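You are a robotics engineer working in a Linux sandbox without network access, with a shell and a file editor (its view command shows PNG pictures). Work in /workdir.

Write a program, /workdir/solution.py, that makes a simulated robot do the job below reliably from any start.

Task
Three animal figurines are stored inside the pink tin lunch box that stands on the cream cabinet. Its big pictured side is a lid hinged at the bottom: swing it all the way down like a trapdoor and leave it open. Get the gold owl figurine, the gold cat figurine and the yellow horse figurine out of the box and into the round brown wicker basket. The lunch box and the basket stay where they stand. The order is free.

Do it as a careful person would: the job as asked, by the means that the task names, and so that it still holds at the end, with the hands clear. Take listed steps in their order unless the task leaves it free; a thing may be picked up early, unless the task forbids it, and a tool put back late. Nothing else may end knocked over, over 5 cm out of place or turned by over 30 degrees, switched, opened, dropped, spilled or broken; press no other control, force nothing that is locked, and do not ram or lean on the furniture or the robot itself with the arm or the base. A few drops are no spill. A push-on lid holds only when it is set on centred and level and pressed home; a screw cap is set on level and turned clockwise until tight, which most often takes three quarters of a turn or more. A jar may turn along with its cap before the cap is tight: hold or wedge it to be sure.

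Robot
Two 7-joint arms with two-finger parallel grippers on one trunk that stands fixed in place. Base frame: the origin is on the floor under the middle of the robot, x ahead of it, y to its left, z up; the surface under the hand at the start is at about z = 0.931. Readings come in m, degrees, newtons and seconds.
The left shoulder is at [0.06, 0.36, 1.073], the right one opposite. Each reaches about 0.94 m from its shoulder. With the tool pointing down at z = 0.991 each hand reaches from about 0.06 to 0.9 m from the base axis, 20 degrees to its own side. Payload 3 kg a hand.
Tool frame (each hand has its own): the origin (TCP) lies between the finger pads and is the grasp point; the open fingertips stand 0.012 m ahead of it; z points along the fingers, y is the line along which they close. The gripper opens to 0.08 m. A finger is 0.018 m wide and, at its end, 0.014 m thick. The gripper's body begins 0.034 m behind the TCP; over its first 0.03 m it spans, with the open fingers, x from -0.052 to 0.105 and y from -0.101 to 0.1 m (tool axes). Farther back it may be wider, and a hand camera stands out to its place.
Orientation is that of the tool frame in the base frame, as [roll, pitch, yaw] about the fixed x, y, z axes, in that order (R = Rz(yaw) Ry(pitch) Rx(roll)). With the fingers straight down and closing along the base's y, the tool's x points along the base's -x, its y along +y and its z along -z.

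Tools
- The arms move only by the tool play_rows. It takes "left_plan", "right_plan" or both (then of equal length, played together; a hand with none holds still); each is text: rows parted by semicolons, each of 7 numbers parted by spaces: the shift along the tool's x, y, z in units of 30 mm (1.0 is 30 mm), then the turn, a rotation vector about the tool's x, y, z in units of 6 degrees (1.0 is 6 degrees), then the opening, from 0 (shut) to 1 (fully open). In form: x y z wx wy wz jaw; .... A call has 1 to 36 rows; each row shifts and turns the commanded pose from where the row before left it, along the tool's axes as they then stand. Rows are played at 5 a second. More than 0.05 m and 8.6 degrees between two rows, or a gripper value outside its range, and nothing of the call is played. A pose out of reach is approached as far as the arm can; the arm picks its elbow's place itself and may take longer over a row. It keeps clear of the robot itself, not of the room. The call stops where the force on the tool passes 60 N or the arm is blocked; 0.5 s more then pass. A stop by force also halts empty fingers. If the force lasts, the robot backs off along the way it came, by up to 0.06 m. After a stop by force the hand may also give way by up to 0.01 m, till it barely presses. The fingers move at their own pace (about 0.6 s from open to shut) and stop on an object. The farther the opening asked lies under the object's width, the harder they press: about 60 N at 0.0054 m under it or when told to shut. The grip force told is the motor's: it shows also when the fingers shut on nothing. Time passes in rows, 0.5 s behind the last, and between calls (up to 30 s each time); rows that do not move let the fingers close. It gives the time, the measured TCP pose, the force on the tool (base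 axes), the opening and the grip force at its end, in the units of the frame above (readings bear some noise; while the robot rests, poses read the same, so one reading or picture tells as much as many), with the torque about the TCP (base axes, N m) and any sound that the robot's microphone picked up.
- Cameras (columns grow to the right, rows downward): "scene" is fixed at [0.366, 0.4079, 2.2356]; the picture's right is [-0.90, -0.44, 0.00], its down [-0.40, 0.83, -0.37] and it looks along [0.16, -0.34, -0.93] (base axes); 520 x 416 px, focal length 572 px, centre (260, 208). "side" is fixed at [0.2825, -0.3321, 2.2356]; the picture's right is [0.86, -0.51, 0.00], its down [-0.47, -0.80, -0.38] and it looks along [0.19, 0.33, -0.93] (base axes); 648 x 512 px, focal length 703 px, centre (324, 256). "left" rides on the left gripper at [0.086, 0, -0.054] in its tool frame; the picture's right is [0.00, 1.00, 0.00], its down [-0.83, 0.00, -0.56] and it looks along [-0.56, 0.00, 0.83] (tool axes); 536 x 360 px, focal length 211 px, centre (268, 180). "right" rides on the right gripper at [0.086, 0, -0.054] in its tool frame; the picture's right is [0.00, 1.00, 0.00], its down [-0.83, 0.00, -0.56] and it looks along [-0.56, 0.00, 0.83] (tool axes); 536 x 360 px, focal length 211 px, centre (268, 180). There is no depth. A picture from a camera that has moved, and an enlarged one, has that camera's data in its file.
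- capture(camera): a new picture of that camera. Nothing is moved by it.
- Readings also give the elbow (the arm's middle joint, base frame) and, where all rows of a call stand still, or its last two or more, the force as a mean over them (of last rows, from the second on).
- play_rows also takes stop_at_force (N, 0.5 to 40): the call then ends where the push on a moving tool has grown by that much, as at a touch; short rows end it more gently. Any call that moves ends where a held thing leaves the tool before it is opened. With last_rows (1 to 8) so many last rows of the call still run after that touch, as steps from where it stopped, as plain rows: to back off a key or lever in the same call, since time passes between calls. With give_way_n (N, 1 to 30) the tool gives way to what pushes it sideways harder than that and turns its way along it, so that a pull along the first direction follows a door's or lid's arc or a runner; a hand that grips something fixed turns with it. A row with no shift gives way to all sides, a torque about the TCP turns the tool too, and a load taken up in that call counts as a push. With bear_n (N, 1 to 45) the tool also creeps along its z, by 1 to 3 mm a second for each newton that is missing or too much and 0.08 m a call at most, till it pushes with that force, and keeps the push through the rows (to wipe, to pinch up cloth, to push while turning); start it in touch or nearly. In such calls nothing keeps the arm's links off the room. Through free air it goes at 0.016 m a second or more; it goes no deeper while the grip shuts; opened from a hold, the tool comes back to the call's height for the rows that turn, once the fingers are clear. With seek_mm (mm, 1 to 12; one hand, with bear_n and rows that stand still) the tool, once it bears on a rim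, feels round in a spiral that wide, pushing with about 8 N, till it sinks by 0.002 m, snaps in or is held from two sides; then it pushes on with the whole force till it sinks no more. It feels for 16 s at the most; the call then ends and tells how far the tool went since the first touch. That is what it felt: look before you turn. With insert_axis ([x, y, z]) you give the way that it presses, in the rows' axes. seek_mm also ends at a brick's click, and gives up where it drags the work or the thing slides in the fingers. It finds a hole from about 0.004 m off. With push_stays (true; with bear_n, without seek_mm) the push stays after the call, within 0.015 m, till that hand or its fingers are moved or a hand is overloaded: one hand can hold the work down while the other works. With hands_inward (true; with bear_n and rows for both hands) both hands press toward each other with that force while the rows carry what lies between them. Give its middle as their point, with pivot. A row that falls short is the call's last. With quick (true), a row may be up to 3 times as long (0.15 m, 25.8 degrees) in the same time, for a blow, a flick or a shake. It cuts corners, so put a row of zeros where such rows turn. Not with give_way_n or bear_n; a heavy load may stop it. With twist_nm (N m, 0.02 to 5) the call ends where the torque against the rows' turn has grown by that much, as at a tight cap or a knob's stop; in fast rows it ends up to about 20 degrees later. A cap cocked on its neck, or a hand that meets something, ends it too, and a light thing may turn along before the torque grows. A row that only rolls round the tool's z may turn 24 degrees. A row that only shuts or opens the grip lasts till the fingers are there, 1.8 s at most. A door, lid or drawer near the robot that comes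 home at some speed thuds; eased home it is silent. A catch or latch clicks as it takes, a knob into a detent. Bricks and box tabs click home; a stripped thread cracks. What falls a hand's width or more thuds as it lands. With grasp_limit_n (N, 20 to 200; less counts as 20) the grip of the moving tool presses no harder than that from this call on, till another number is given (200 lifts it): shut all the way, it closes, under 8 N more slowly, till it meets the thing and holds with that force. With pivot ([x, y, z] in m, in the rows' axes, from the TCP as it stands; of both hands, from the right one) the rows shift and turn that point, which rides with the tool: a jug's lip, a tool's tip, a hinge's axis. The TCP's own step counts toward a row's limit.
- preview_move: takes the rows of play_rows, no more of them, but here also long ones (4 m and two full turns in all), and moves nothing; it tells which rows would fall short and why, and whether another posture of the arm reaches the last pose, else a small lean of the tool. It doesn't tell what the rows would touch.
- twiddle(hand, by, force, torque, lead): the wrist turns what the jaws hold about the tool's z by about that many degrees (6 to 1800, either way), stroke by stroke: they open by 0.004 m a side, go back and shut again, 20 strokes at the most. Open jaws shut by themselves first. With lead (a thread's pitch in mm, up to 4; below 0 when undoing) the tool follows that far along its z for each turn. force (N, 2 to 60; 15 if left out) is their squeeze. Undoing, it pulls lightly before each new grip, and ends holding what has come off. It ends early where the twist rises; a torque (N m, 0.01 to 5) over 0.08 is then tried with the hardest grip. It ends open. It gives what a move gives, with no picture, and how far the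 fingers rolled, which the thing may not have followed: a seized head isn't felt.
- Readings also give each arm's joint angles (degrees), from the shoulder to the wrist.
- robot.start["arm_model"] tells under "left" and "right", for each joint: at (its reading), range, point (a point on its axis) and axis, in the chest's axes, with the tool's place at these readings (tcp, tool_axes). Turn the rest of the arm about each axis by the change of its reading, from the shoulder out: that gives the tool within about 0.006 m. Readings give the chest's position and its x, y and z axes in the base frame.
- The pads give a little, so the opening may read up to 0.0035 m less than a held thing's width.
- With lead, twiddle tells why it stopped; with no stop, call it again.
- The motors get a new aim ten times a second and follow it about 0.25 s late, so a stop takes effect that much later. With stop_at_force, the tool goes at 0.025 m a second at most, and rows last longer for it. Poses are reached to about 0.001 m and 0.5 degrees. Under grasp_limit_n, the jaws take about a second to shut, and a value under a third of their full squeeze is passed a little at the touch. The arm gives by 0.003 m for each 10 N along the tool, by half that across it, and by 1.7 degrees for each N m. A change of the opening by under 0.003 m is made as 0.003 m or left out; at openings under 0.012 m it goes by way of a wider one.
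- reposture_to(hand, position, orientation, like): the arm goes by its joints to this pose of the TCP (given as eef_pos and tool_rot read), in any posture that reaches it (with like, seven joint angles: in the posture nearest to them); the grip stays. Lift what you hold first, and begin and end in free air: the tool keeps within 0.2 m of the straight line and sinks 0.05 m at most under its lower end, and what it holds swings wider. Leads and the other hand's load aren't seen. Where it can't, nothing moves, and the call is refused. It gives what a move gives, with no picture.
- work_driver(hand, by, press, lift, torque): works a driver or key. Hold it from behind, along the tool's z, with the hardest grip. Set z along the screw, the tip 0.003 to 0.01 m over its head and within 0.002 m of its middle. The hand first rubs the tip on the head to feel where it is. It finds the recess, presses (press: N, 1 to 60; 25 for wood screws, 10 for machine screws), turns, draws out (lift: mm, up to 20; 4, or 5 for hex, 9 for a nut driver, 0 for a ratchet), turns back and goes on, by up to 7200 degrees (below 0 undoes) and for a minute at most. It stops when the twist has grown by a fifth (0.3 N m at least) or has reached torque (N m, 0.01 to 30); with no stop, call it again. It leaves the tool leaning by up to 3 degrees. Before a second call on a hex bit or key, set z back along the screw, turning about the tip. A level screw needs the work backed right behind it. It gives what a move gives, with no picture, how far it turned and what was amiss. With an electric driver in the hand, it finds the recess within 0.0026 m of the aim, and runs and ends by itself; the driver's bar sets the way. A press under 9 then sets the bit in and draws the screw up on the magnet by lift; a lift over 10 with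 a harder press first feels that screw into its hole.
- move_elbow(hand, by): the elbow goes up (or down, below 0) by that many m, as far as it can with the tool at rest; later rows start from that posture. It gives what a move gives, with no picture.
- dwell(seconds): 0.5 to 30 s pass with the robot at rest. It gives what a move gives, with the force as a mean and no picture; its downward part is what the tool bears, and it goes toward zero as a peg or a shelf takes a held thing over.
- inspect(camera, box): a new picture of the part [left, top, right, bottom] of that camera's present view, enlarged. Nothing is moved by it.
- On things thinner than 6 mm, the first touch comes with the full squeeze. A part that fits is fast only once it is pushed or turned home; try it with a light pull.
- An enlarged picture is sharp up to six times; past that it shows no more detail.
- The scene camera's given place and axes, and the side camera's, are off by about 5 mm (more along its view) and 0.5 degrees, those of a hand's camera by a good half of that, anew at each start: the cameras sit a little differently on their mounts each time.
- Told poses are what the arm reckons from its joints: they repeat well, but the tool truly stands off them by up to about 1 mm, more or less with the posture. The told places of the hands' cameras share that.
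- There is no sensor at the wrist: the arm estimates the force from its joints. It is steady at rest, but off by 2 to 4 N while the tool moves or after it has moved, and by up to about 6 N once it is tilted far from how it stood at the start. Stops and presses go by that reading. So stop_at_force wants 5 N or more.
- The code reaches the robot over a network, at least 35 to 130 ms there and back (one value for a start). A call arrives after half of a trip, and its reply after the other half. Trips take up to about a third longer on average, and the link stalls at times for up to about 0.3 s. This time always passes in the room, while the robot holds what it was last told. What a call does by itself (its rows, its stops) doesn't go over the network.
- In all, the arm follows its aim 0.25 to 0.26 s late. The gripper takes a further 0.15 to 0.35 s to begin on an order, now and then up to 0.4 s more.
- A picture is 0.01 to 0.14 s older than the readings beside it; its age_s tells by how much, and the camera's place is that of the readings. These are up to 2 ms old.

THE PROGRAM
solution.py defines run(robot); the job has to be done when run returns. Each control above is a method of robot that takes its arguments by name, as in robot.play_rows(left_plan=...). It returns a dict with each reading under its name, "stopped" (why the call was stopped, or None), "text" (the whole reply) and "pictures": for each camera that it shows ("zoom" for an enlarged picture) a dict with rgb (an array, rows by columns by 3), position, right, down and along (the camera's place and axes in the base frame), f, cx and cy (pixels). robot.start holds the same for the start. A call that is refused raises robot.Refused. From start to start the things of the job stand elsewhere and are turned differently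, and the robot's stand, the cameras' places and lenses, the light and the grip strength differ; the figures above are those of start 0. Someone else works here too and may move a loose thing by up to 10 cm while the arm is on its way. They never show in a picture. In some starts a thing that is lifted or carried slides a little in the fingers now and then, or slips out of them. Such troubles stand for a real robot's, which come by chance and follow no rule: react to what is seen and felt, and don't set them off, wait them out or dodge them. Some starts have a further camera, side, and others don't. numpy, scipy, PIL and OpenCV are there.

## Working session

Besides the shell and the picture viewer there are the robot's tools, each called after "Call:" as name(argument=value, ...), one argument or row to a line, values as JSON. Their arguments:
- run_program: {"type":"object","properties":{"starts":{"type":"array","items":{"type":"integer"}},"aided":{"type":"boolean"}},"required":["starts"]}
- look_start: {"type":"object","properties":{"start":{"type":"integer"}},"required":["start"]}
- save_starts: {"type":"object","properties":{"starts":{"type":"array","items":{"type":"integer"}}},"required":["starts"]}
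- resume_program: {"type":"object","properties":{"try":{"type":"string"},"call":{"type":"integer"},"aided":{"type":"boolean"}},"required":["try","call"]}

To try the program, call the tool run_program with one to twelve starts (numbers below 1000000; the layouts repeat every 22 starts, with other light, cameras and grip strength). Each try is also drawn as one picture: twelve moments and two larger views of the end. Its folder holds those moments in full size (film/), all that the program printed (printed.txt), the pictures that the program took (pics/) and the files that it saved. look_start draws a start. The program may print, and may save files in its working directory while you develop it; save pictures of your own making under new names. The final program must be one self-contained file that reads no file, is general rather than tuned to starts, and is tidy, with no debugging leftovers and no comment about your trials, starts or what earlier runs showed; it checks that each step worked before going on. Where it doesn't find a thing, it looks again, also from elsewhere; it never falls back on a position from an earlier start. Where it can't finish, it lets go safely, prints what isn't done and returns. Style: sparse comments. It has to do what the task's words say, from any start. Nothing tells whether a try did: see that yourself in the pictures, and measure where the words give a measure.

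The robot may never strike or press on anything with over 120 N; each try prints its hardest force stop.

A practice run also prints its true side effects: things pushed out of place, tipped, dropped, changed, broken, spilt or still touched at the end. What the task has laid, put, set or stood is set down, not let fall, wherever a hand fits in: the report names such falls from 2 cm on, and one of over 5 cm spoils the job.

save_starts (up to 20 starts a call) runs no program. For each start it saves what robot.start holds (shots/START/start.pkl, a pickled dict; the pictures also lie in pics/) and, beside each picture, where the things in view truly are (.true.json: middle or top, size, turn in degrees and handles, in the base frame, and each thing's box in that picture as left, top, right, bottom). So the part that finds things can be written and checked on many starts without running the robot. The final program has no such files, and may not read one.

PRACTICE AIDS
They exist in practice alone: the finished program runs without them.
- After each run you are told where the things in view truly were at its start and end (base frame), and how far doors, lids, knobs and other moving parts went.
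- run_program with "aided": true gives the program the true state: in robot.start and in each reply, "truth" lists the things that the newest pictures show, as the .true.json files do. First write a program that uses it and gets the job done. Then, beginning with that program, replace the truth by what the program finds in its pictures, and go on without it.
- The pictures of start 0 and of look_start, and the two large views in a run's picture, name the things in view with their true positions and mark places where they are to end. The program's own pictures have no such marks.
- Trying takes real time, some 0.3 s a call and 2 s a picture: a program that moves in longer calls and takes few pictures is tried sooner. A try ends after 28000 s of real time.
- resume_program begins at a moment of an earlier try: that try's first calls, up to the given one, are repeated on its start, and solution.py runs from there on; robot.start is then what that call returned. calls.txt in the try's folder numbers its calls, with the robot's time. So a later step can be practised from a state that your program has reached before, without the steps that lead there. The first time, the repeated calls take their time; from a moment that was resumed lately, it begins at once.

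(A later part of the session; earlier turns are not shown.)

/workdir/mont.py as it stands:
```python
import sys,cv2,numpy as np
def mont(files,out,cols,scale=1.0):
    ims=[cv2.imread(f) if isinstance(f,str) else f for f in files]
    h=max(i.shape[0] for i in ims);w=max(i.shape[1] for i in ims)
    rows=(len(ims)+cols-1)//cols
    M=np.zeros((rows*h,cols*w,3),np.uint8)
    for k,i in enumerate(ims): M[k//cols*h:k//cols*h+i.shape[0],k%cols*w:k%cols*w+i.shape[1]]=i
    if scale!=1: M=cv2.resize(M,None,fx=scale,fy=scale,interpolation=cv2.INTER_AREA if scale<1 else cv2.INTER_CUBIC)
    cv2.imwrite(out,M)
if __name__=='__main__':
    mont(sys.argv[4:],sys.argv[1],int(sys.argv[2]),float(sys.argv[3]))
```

```bash
cd /workdir && cat dev/p6_sight.py dev/util.py dev/show.py
```

```text
# ---------------------------------------------------------------- pictures

CAMERAS = ("scene", "side", *HANDS)
SCORE = itemgetter(0)
TO_TONES = np.array([[1 / 3, 1 / 3, 1 / 3], [1, -1, 0], [0, -1, 1]], np.float32).T


def ramp(value, no, yes):
    """Runs from -1 at no to 1 at yes."""
    return np.clip(2 * (value - no) / (yes - no) - 1, -1, 1)


def sample(image, pixels):
    spots = np.clip(pixels, -99, 9999).astype(np.float32).reshape(len(pixels), -1, 2)
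    return cv2.remap(image, spots, None, cv2.INTER_LINEAR).reshape(pixels.shape[:-1] + image.shape[2:])


def lattice(frame, xs, ys):
    return to_world(frame, np.stack(np.meshgrid(xs, ys, 0.0, indexing="ij"), -1)[:, :, 0])


class View:
    """A picture as tones: the logarithms of brightness, red over green and blue over green."""

    def __init__(self, camera, picture, robot_balls):
        self.index = CAMERAS.index(camera)
        self.told = aim(picture["position"], np.array(picture["along"]), np.array(picture["right"]))
        self.frame = self.told
        self.focal, self.centre = picture["f"], np.array([picture["cx"], picture["cy"]]) - 0.5
        rgb = cv2.GaussianBlur(np.asarray(picture["rgb"], np.float32), (0, 0), 0.8)
        self.glare = (rgb.max(-1) > 250).astype(np.float32)
        self.tones, self.plain = np.log(rgb + 12) @ TO_TONES, (rgb + 12) @ TO_TONES
        away = robot_balls[:, :3] - self.eye
        cover = np.sqrt(np.maximum(norm(away) ** 2 - robot_balls[:, 3] ** 2, 0))
        free = (self.rays(4) @ away.T < cover).all(-1)
        self.free = cv2.resize(free.astype(np.float32), rgb.shape[1::-1], interpolation=cv2.INTER_NEAREST)

    @property
    def eye(self):
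        return self.frame[:3, 3]

    def corrected(self, offset):
        return self.told @ pose(offset[:3], turn(offset[3:], 1))

    def rays(self, step):
        rows, columns = self.tones.shape[:2]
        pixels = np.stack(np.meshgrid(np.arange(0, columns, step), np.arange(0, rows, step)), -1) + (step - 1) / 2
        flat = (pixels - self.centre) / self.focal
        return unit(np.dstack([flat, np.ones(flat.shape[:2])])) @ self.frame[:3, :3].T

    def project(self, points, frame=None):
        local = to_local(self.frame if frame is None else frame, points)
        return self.centre + self.focal * local[..., :2] / np.maximum(local[..., 2:], 1e-4)

    def pixels_per_metre(self, points):
        return self.focal / np.maximum(to_local(self.frame, points)[..., 2], 0.02)

    def commonest_tone(self, points):
        """The commonest of the brighter tones at the points; None if few of them are in sight."""
        pixels = self.project(points.reshape(-1, 3))
        tones = sample(self.tones, pixels)[sample(self.free * (1 - self.glare), pixels) > 0.99]
        if len(tones) < 40:
            return None
        tones = tones[tones[:, 0] > np.percentile(tones[:, 0], 95) - 0.4]
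        tones = tones[::1 + len(tones) // 400]
        alike = norm((tones[:, None] - tones) / (0.25, 0.03, 0.03)) < 1
        return tones[alike[alike.sum(1).argmax()]].mean(0)

    def find_edges(self, strokes, span):
        """Looks across each stroke for an edge. Gives the normals, the distances in pixels, and which had one."""
        ends = self.project(strokes)
        along = unit(ends[:, 1] - ends[:, 0])
        normals = along[:, ::-1] * (1, -1)
        reach = np.maximum(span * self.pixels_per_metre(strokes[:, 0]), 3)[:, None]
        share = np.linspace(-1, 1, 49)
        spots = (ends[:, None, :1] + (reach * share)[..., None, None] * normals[:, None, None]
                 + np.linspace(-3, 3, 4)[:, None] * along[:, None, None])
        step = (np.maximum(reach / 24, 1) * normals)[:, None, None]
        ahead, behind = sample(self.plain, spots + step).mean(2), sample(self.plain, spots - step).mean(2)
        contrast = norm((ahead - behind) * (1, 2, 2)) / ahead[..., :1].mean(1).clip(12)
        peaks = (contrast == ndimage.maximum_filter1d(contrast, 3, axis=1)) & (np.abs(share) < 1) & (contrast > 0.05)
        merit = peaks * contrast / (contrast + 0.2) * np.exp(-share ** 2)
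        return normals, reach[:, 0] * share[merit.argmax(1)], peaks.any(1)


def visible_strokes(thing, view, room):
    strokes, shown = thing.outline(view.eye)
    pixels = view.project(strokes[:, 0])
    inside = (pixels > 4).all(1) & (pixels < np.array(view.free.shape[::-1]) - 5).all(1)
    shown = np.flatnonzero(shown & inside & (sample(view.free, pixels) > 0.99))
    return shown[room.shows(view.eye, strokes[shown, 0])]


@dataclass
class Fit:
    """A thing with its covariance. If the cameras' offsets are found with it, they follow it in the covariance."""
    thing: object
    covariance: np.ndarray
    offsets: np.ndarray = None
    share: float = 0.0  # of the visible outline that met an edge
    count: int = 0


def edge_equations(prior, change, view, room, span):
    """For each visible stroke: how it moves with the unknowns, its distance to an edge, its scale, if it has one."""
    def slopes(places):
        return ((np.array(places) - view.project(strokes[:, 0])) * normals).sum(-1).T / 1e-5

    own = len(change) - (0 if prior.offsets is None else prior.offsets.size)
    slot = slice(own + 6 * view.index, own + 6 * view.index + 6)
    if prior.offsets is not None:
        view.frame = view.corrected(prior.offsets[view.index] + change[slot])
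    thing = prior.thing.changed(change[:own])
    shown = visible_strokes(thing, view, room.with_thing(thing))
    jacobian = np.zeros((len(shown), len(change)))
    if not len(shown):
        return jacobian, [], [], np.zeros(0, bool)
    strokes = thing.outline(view.eye)[0][shown]
    normals, distances, found = view.find_edges(strokes, span)
    jacobian[:, :own] = slopes([view.project(prior.thing.changed(change[:own] + step).outline(view.eye)[0][shown, 0])
                                for step in 1e-5 * np.eye(own)])
    if prior.offsets is not None:
        offset = prior.offsets[view.index] + change[slot]
        jacobian[:, slot] = slopes([view.project(strokes[:, 0], view.corrected(offset + step))
                                    for step in 1e-5 * np.eye(6)])
    return jacobian, distances, view.pixels_per_metre(strokes[:, 0]), found


def fit_edges(prior, views, room, spans, change=None):
    """Draws the outline onto the edges in the views: an iterated Kalman update with a narrowing search."""
    change = np.zeros(len(prior.covariance)) if change is None else change
    for span in spans:
        columns = zip(*(edge_equations(prior, change, view, room, span) for view in views))
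        jacobian, distances, scales, found = map(np.concatenate, columns)
        if len(found) < 15:
            return replace(prior, share=0.0, count=0)
        targets = distances + jacobian @ change
        for width in (0.8, 0.5, 0.3, 0.25):
            misses = targets - jacobian @ change
            weights = found * (1 + (misses / (width * np.maximum(span * scales, 3))) ** 2) ** -2
            weights /= 1 + ((0.001 + 0.1 * span) * scales) ** 2
            information = np.linalg.inv(prior.covariance) + jacobian.T * weights @ jacobian
            change = np.linalg.solve(information, jacobian.T * weights @ targets)
    offsets = None if prior.offsets is None else prior.offsets + change[-prior.offsets.size:].reshape(-1, 6)
    share = (found & (np.abs(misses) < 0.7 + 0.0005 * scales)).mean()
    return Fit(prior.thing.changed(change), np.linalg.inv(information), offsets, share, len(found))


def best_fit(prior, views, room, spans, tries, enough=0.85):
    """Fits from several first guesses, till one is good."""
    draws = np.random.default_rng(3).multivariate_normal(np.zeros(len(prior.covariance)), prior.covariance, tries - 1)
    best = fit_edges(prior, views, room, spans)
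    for change in 0.7 * draws:
        if best.share > enough or not best.count:
            break
        best = max(best, fit_edges(prior, views, room, spans, change), key=lambda fit: fit.share)
    return best


def spread(*sigmas):
    return np.diag(np.hstack(sigmas) ** 2)


def pink(view):
    light, red, blue = cv2.split(view.tones)
    return np.minimum(ramp(0.5 * red + blue + 0.12 * np.minimum(light, 0), 0.02, 0.1),
                      ramp(light + red, -0.9, -0.5))


def brown(view):
    light, red, blue = cv2.split(view.tones)
    return np.minimum.reduce([ramp(light, -0.45, -0.75), ramp(red, -0.05, 0.08), ramp(red + blue, 0.65, 0.45)])


def votes(views, maps, points):
    """What the views' maps say of the points, summed; a view that doesn't show a point says nothing."""
    return sum(sample(shade * view.free, view.project(points)) for view, shade in zip(views, maps))


def summits(scores, count):
    tops = np.flatnonzero(scores == ndimage.maximum_filter(scores, 7))
    return zip(*np.unravel_index(tops[np.argsort(-scores.flat[tops])[:count]], scores.shape))


def guess_boxes(views, table, angle):
    """Places where a block of the box's size looks pink from all sides."""
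    floor = lattice(pose(table * UP), np.arange(0.2, 1.2, 0.01), np.arange(-0.8, 0.8, 0.01))
    maps = [pink(view) for view in views]
    column = sum(votes(views, maps, floor + height * UP) for height in (0.01, 0.05, 0.13, 0.17))
    patch = lattice(np.eye(4), *[np.arange(-14, 15) * 0.01] * 2)
    yaws = np.arange(-70, 71, 5)
    depth = (Box.BACK + 0.01) / 2
    stamps = [1 + ramp(block_distance(patch @ turn(UP, yaw), (-depth, -Box.HALF, -1), (depth, Box.HALF, 1)),
                       0.005, -0.005) for yaw in yaws]
    scores = np.array([cv2.filter2D(column, -1, stamp / stamp.sum()) for stamp in stamps])
    return [Box(pose(floor[i, j] + Box.HINGE * UP - depth * heading(yaws[k]), turn(UP, yaws[k])),
                1.0, angle) for k, i, j in summits(scores, 3)]


def guess_baskets(views, table):
    """Places where a tub of the basket's size looks brown from all sides, and what is round it doesn't."""
    floor = lattice(pose(table * UP), np.arange(0.1, 1.2, 0.01), np.arange(-0.9, 0.9, 0.01))
    maps = [brown(view) for view in views]
    column = sum(votes(views, maps, floor + height * UP) for height in (0.04, 0.07, 0.095))
    radius = norm(lattice(np.eye(4), *[np.arange(-12, 13) * 0.01] * 2))
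    inner, outer = radius < 0.075, (radius > 0.085) & (radius < 0.125)
    scores = cv2.filter2D(column, -1, inner / inner.sum() - 0.8 * outer / outer.sum())
    return [Basket(floor[i, j], 0.081, 0.097) for i, j in summits(scores, 3)]


def find_shelf(views, frame):
    """The near corner of the dark shelf beside the box, as a frame that is square with the box's."""
    floor = lattice(frame, np.arange(-0.6, 0.2, 0.005), np.arange(0.08, 0.55, 0.005))
    seen = np.array([votes([view], [ramp(view.tones @ (1, -3, 0), -0.6, -1)], floor) for view in views])
    dark = np.where(seen.min(0) < 0, seen.min(0), seen.max(0))
    stamp = np.zeros((41, 41))
    stamp[14:, 14:] = -1 / (27 ** 2 - 21 ** 2)
    stamp[20:, 20:] = 1 / 21 ** 2
    scores = cv2.filter2D(dark, -1, stamp, borderType=cv2.BORDER_CONSTANT)
    spot = next(summits(scores, 1))
    return pose(floor[spot], frame[:3, :3]) @ pose((-0.012, -0.006, 0)) if scores[spot] > 1 else None


def find_top(views, frame):
    """The front, back and right edges of the cabinet's top, in the box's frame."""
    steps = np.arange(-0.9, 0.6, 0.005)
    floor, profiles = lattice(frame, steps, steps), np.zeros((3, len(steps)))
    for view in views:
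        pixels = view.project(floor)
        tones, free = sample(view.tones, pixels), (sample(view.free, pixels) > 0.99) & (steps < 0.2)
        cream = free & (norm(tones / (0.5, 0.1, 0.1)) < 1)
        for profile, (axis, way) in zip(profiles, ((0, -1), (0, 1), (1, -1))):
            step = np.minimum(norm((np.roll(tones, -2 * way, axis) - tones) * (1, 3, 3)), 0.15) ** 2
            inside = cream & np.roll(cream, 4 * way, axis)
            profile += (step * inside * np.roll(free, -2 * way, axis)).sum(1 - axis)
    beyond = [steps < -0.1, steps > Box.BACK - 0.01, steps < -0.2]
    return tuple(steps[np.argmax(profiles * beyond, 1)])


def clues(view, name, room, place):
    """Per pixel: how much it looks like the figurine, and the direction of the edge there (as a doubled angle)."""
    size = view.free.shape[::-1]
    per_mm = view.pixels_per_metre(place) / 1000
    shrink = min(1.3 / per_mm, 1)
    tones = cv2.resize(view.tones, None, fx=shrink, fy=shrink, interpolation=cv2.INTER_AREA)
    per_mm *= shrink
    down, across = np.gradient(tones * np.float32((1, 1.5, 1.5)), axis=(0, 1))
    strength = (across ** 2 + down ** 2).sum(-1)
    edges = np.dstack([(across ** 2 - down ** 2).sum(-1), 2 * (across * down).sum(-1)]) / (strength[..., None] + 0.003)
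    light, red, blue = cv2.split(tones)
    yellow = ramp(blue, -0.25, -0.5)
    green = np.minimum(ramp(red, 0, -0.1), ramp(light, -0.5, -0.8))
    if name == "owl":
        busy = np.uint8(np.clip(np.sqrt(strength) * per_mm * 2000, 0, 255))
        look = np.minimum(ramp(cv2.medianBlur(busy, 2 * int(3 + 4 * per_mm) + 1) / 2000, 0.025, 0.06), -yellow)
    else:
        look = yellow if name == "cat" else np.maximum(yellow, green)
    maps = cv2.resize(np.dstack([look, cv2.GaussianBlur(edges, (0, 0), per_mm)]).astype(np.float32), size)
    free = view.free.copy()
    for other in room.without(name).figures.values():
        for ball in other.balls():
            radius = (ball[3] + 0.001) * view.pixels_per_metre(ball[:3])
            cv2.circle(free, view.project(ball[:3]).clip(-9999, 9999).astype(int), int(radius), 0, -1)
    return maps * free[..., None]


def likeness(figure, views, maps, shifts, room=None):
    """How well the figurine, at each of the shifts, agrees with the views."""
    total, count = np.zeros(len(shifts)), 0
    for view, seen in zip(views, maps):
        strokes, shown = figure.outline(view.eye)
        strokes = strokes[visible_strokes(figure, view, room) if room else shown]
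        if len(strokes) < 20:
            continue
        ends = view.project(strokes)
        x, y = unit(ends[:, 1] - ends[:, 0]).T
        outward = np.column_stack([-y, x]) * np.maximum(0.0025 * view.pixels_per_metre(figure.middle), 2)
        pixels = view.project(strokes[:, 0] + shifts[:, None])
        on, inside, outside = (sample(seen, pixels + way * outward) for way in (0, -1, 1.5))
        core = sample(seen, view.project(figure.balls()[12:, :3] + shifts[:, None]))[..., 0].mean(1)
        total += (on[..., 1] * (y * y - x * x) - on[..., 2] * 2 * x * y
                  + 0.2 * (inside[..., 0] - outside[..., 0]) + 0.15 * core[:, None]).sum(1)
        count += len(strokes)
    return total / (count + 15)


def stances(name, scale, upright):
    """The figurine standing or lying in all directions, on the level 0 and with its middle over the origin."""
    def laid(axes):
        figure = Figure(name, pose(np.zeros(3), axes), scale)
        balls = figure.balls()
        return figure.shifted((*-figure.middle[:2], (balls[:, 3] - balls[:, 2]).max()))

    def lying(roll):
        return min((laid(turn(EY, tilt) @ turn(UP, roll)) for tilt in range(70, 115, 3)), key=lambda f: f.middle[2])

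    rolls = (75, 115, -75, -115) if name == "horse" else (0, 90, 180, 270)
    return [laid(turn(UP, yaw) @ figure.frame[:3, :3])
            for figure in ([laid(np.eye(3))] if upright else map(lying, rolls)) for yaw in range(0, 360, 15)]


def best_shift(figure, views, maps, step):
    shifts = lattice(np.eye(4), *[np.arange(-6, 7) * step] * 2).reshape(-1, 3)
    scores = likeness(figure, views, maps, shifts)
    return scores.max(), figure.shifted(shifts[scores.argmax()])


def refine_figure(figure, views, maps, room, play=0.006):
    """Fits the figurine to the edges near by. Returns its likeness and the figurine."""
    loose = 1 if figure.upright else 4
    covariance = spread(play, play, 0.0007 * loose, loose, loose, 15, 0.012)
    covariance[3:6, 3:6] += 200 * np.outer(figure.frame[:3, 2], figure.frame[:3, 2])
    figure = fit_edges(Fit(figure, covariance), views, room, (0.004, 0.003, 0.003, 0.002)).thing
    return likeness(figure, views, maps, np.zeros((1, 3)), room.without(figure.name))[0], figure


def find_figure(name, scale, views, room, around, radius):
    """Searches the surfaces round a place. Returns the best likeness and the figurine that has it."""
    maps = [clues(view, name, room, around) for view in views]
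    floor = lattice(pose(around), *[np.arange(-radius, radius, 0.005)] * 2)
    floor[..., 2] = room.level(floor)
    others, middles, guesses = room.without(name), floor + 0.025 * UP, []
    taken = (others.distance(middles, floors=False) < 0.007) | (room.inland(floor) < -0.01)
    shown = [others.shows(view.eye, middles.reshape(-1, 3)).reshape(taken.shape) for view in views]
    for upright, heights in ((True, (0.005, 0.025, 0.042, 0.06)), (False, (0.01, 0.02, 0.03))):
        heat = sum(np.maximum(sample(seen[..., 0], view.project(floor + z * UP)), -0.4) * mask
                   for view, seen, mask in zip(views, maps, shown) for z in heights)
        heat = cv2.GaussianBlur(heat, (0, 0), 1.5)
        found = [best_shift(figure.shifted(floor[spot]), views, maps, 0.0035)
                 for spot, figure in product(summits(np.where(taken, -99, heat), 4), stances(name, scale, upright))]
        found = [best_shift(figure, views, maps, 0.002) for _, figure in sorted(found, key=SCORE)[-12:]]
        guesses += sorted(found, key=SCORE)[-3:]
    return max((refine_figure(figure, views, maps, room) for _, figure in guesses), key=SCORE)


import json,glob,pickle,sys,os
sys.path.insert(0,'/workdir')
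import numpy as np,cv2
from mont import mont
np.set_printoptions(precision=4, suppress=True, linewidth=200)
for f in sorted(glob.glob('/workdir/dev/p[0-9]*.py')): exec(compile(open(f).read(),f,'exec'))
exec(open('/workdir/dev/aid_common.py').read())
def load_truth(s):
    T={};B=[]
    for k in (s%22,s%22+22):
        for f in glob.glob(f'/workdir/shots/{k}/pics/*.true.json'):
            for t in json.load(open(f))['things']:
                T[t['name']]=t
    return T
def load_start(s): return pickle.load(open(f'/workdir/shots/{s}/start.pkl','rb'))
def load_pic(f):
    f=f.replace('.png','').replace('.json','')
    c={k:np.array(v) if isinstance(v,list) else v for k,v in json.load(open(f+'.json')).items()}
    c['rgb']=cv2.imread(f+'.png')[...,::-1].copy(); return c
def proj(c,P):
    d=np.asarray(P)-c['position']; z=d@c['along']
    return np.stack([c['cx']+c['f']*(d@c['right'])/z,c['cy']+c['f']*(d@c['down'])/z],-1)-0.5
SPH=unit(np.random.default_rng(0).normal(size=(400,3)))
def draw_fig(im,c,fig,k=1,col=(0,255,0)):
    sh=fig.shape
    ring=heading(np.arange(0,360,15.))*sh.foot_radius
    for P in [np.vstack([ring,ring+sh.foot_height*UP])]+[m+(SPH*s)@turn(EY,p).T for m,s,p in sh.parts]:
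        u=(proj(c,to_world(fig.frame,P*fig.scale))+0.5)*k-0.5
        cv2.polylines(im,[cv2.convexHull((u*16).astype(np.int32))],True,col,1,cv2.LINE_AA,4)
def load_data(run):
    D=pickle.load(open(glob.glob(f'/workdir/runs/{run}*/data.pkl')[0] if not os.path.exists(run) else run,'rb'))
    for d in D: d['pic']['rgb']=cv2.imdecode(d['pic']['rgb'],1); d['pic']['camera']=d['cam']
    return D
class FakeRobot:
    Refused=ValueError
    def __init__(s,start): s.start=start
_RIG=[]
def rig_at(start):
    if not _RIG: _RIG.append(Rig(FakeRobot(load_start(0))))
    _RIG[0].state=dict(start); return _RIG[0]
def rig_of(d):
    st={}
    for h in HANDS:
        st[h+'_eef_pos']=d['tools'][h][:3,3]; st[h+'_tool_rot']=Rotation.from_matrix(d['tools'][h][:3,:3]).as_euler('xyz',degrees=True); st[h+'_joint angles']=d['q'][h]; st[h+'_gripper_width']=d['w'][h]
    return rig_at(st)
def overlay(rgb,view,things,room,k=1):
    im=cv2.resize((rgb*(0.55+0.45*view.free[...,None])).astype(np.uint8),None,fx=k,fy=k,interpolation=cv2.INTER_CUBIC)
    for t in things:
        s=t.outline(view.eye)[0][visible_strokes(t,view,room.with_thing(t)),0]
        for u in (view.project(s)+0.5)*k-0.5: cv2.circle(im,tuple((u*16).astype(int)),16,(0,255,255),-1,cv2.LINE_AA,4)
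    return im
def box_err(b,t): return np.r_[to_local(t.frame,b.frame[:3,3])*1000,twist(t.frame,b.frame)[2],(b.scale-t.scale)*100,b.angle-t.angle].round(1)
import re
CAM=[0.004,0.004,0.008,0.35,0.35,0.35]*2+[0.002,0.002,0.004,0.2,0.2,0.2]*2
RUNS=['006_start3']+[f'007_start{s}' for s in (44,49,51,52,56,62,63)]
def calibrated(run):
    "data with d['view'] white-balanced and calibrated against the true box"
    D=load_data(run); white={}
    for d in D:
        v=d['view']=View(d['cam'],d['pic'],rig_of(d).balls_before(d['cam']))
        if d['cam'] not in white: white[d['cam']]=v.commonest_tone(lattice(pose(0.93*UP),np.arange(0.4,0.85,0.015),np.arange(-0.4,0.3,0.015)))
        v.tones-=white[d['cam']]
    f=f'/tmp/cal_{run}.npy'
    if not os.path.exists(f):
        off=np.zeros((4,6)); cov=np.diag(np.r_[0.0007,0.0007,0.0007,0.5,0.003,0.3,CAM]**2)
        for pat in ('start|shut|gap','opened|inside|out_readyfull_horse','in_readyfull_horse','out_readyfull_cat','in_readyfull_cat','out_readyfull_owl'):
            X=[d for d in D if re.match(pat,d['label'])]
            if not X: continue
            room=true_room(X[-1]['truth']); c=np.diag(np.r_[0.0007,0.0007,0.0007,0.5,0.003,0.3,CAM]**2); c[6:,6:]=cov[6:,6:]
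            r=fit_edges(Fit(room.box,c,off),[d['view'] for d in X],room,(0.006,0.005,0.003,0.002,0.002)); cov,off=r.covariance,r.offsets
        np.save(f,off)
    off=np.load(f)
    for d in D: d['view'].frame=d['view'].corrected(off[d['view'].index])
    return D
import sys; sys.path.insert(0,'/workdir/dev')
from util import *
def sheet(ims,out,cols=3,w=536,h=360):
    tiles=[]
    for im,lab in ims:
        k=min(w/im.shape[1],h/im.shape[0]); t=np.zeros((h,w,3),np.uint8); r=cv2.resize(im,None,fx=k,fy=k,interpolation=cv2.INTER_AREA if k<1 else cv2.INTER_LINEAR)[:h,:w]
        t[:r.shape[0],:r.shape[1]]=r; cv2.putText(t,lab,(3,14),0,0.5,(0,0,0),3); cv2.putText(t,lab,(3,14),0,0.5,(255,255,0),1); tiles.append(t)
    while len(tiles)%cols: tiles.append(np.zeros((h,w,3),np.uint8))
    cv2.imwrite('/workdir/v/'+out+'.png',np.vstack([np.hstack(tiles[i:i+cols]) for i in range(0,len(tiles),cols)])[...,::-1])
if __name__=='__main__':
    D=load_data(sys.argv[1]); import re
    print([(i,d['label'],d['cam']) for i,d in enumerate(D)])
    sheet([(d['pic']['rgb'],f"{i} {d['label']} {d['cam']}") for i,d in enumerate(D) if re.match(sys.argv[2],d['label'])],'a',4,450,320)
```

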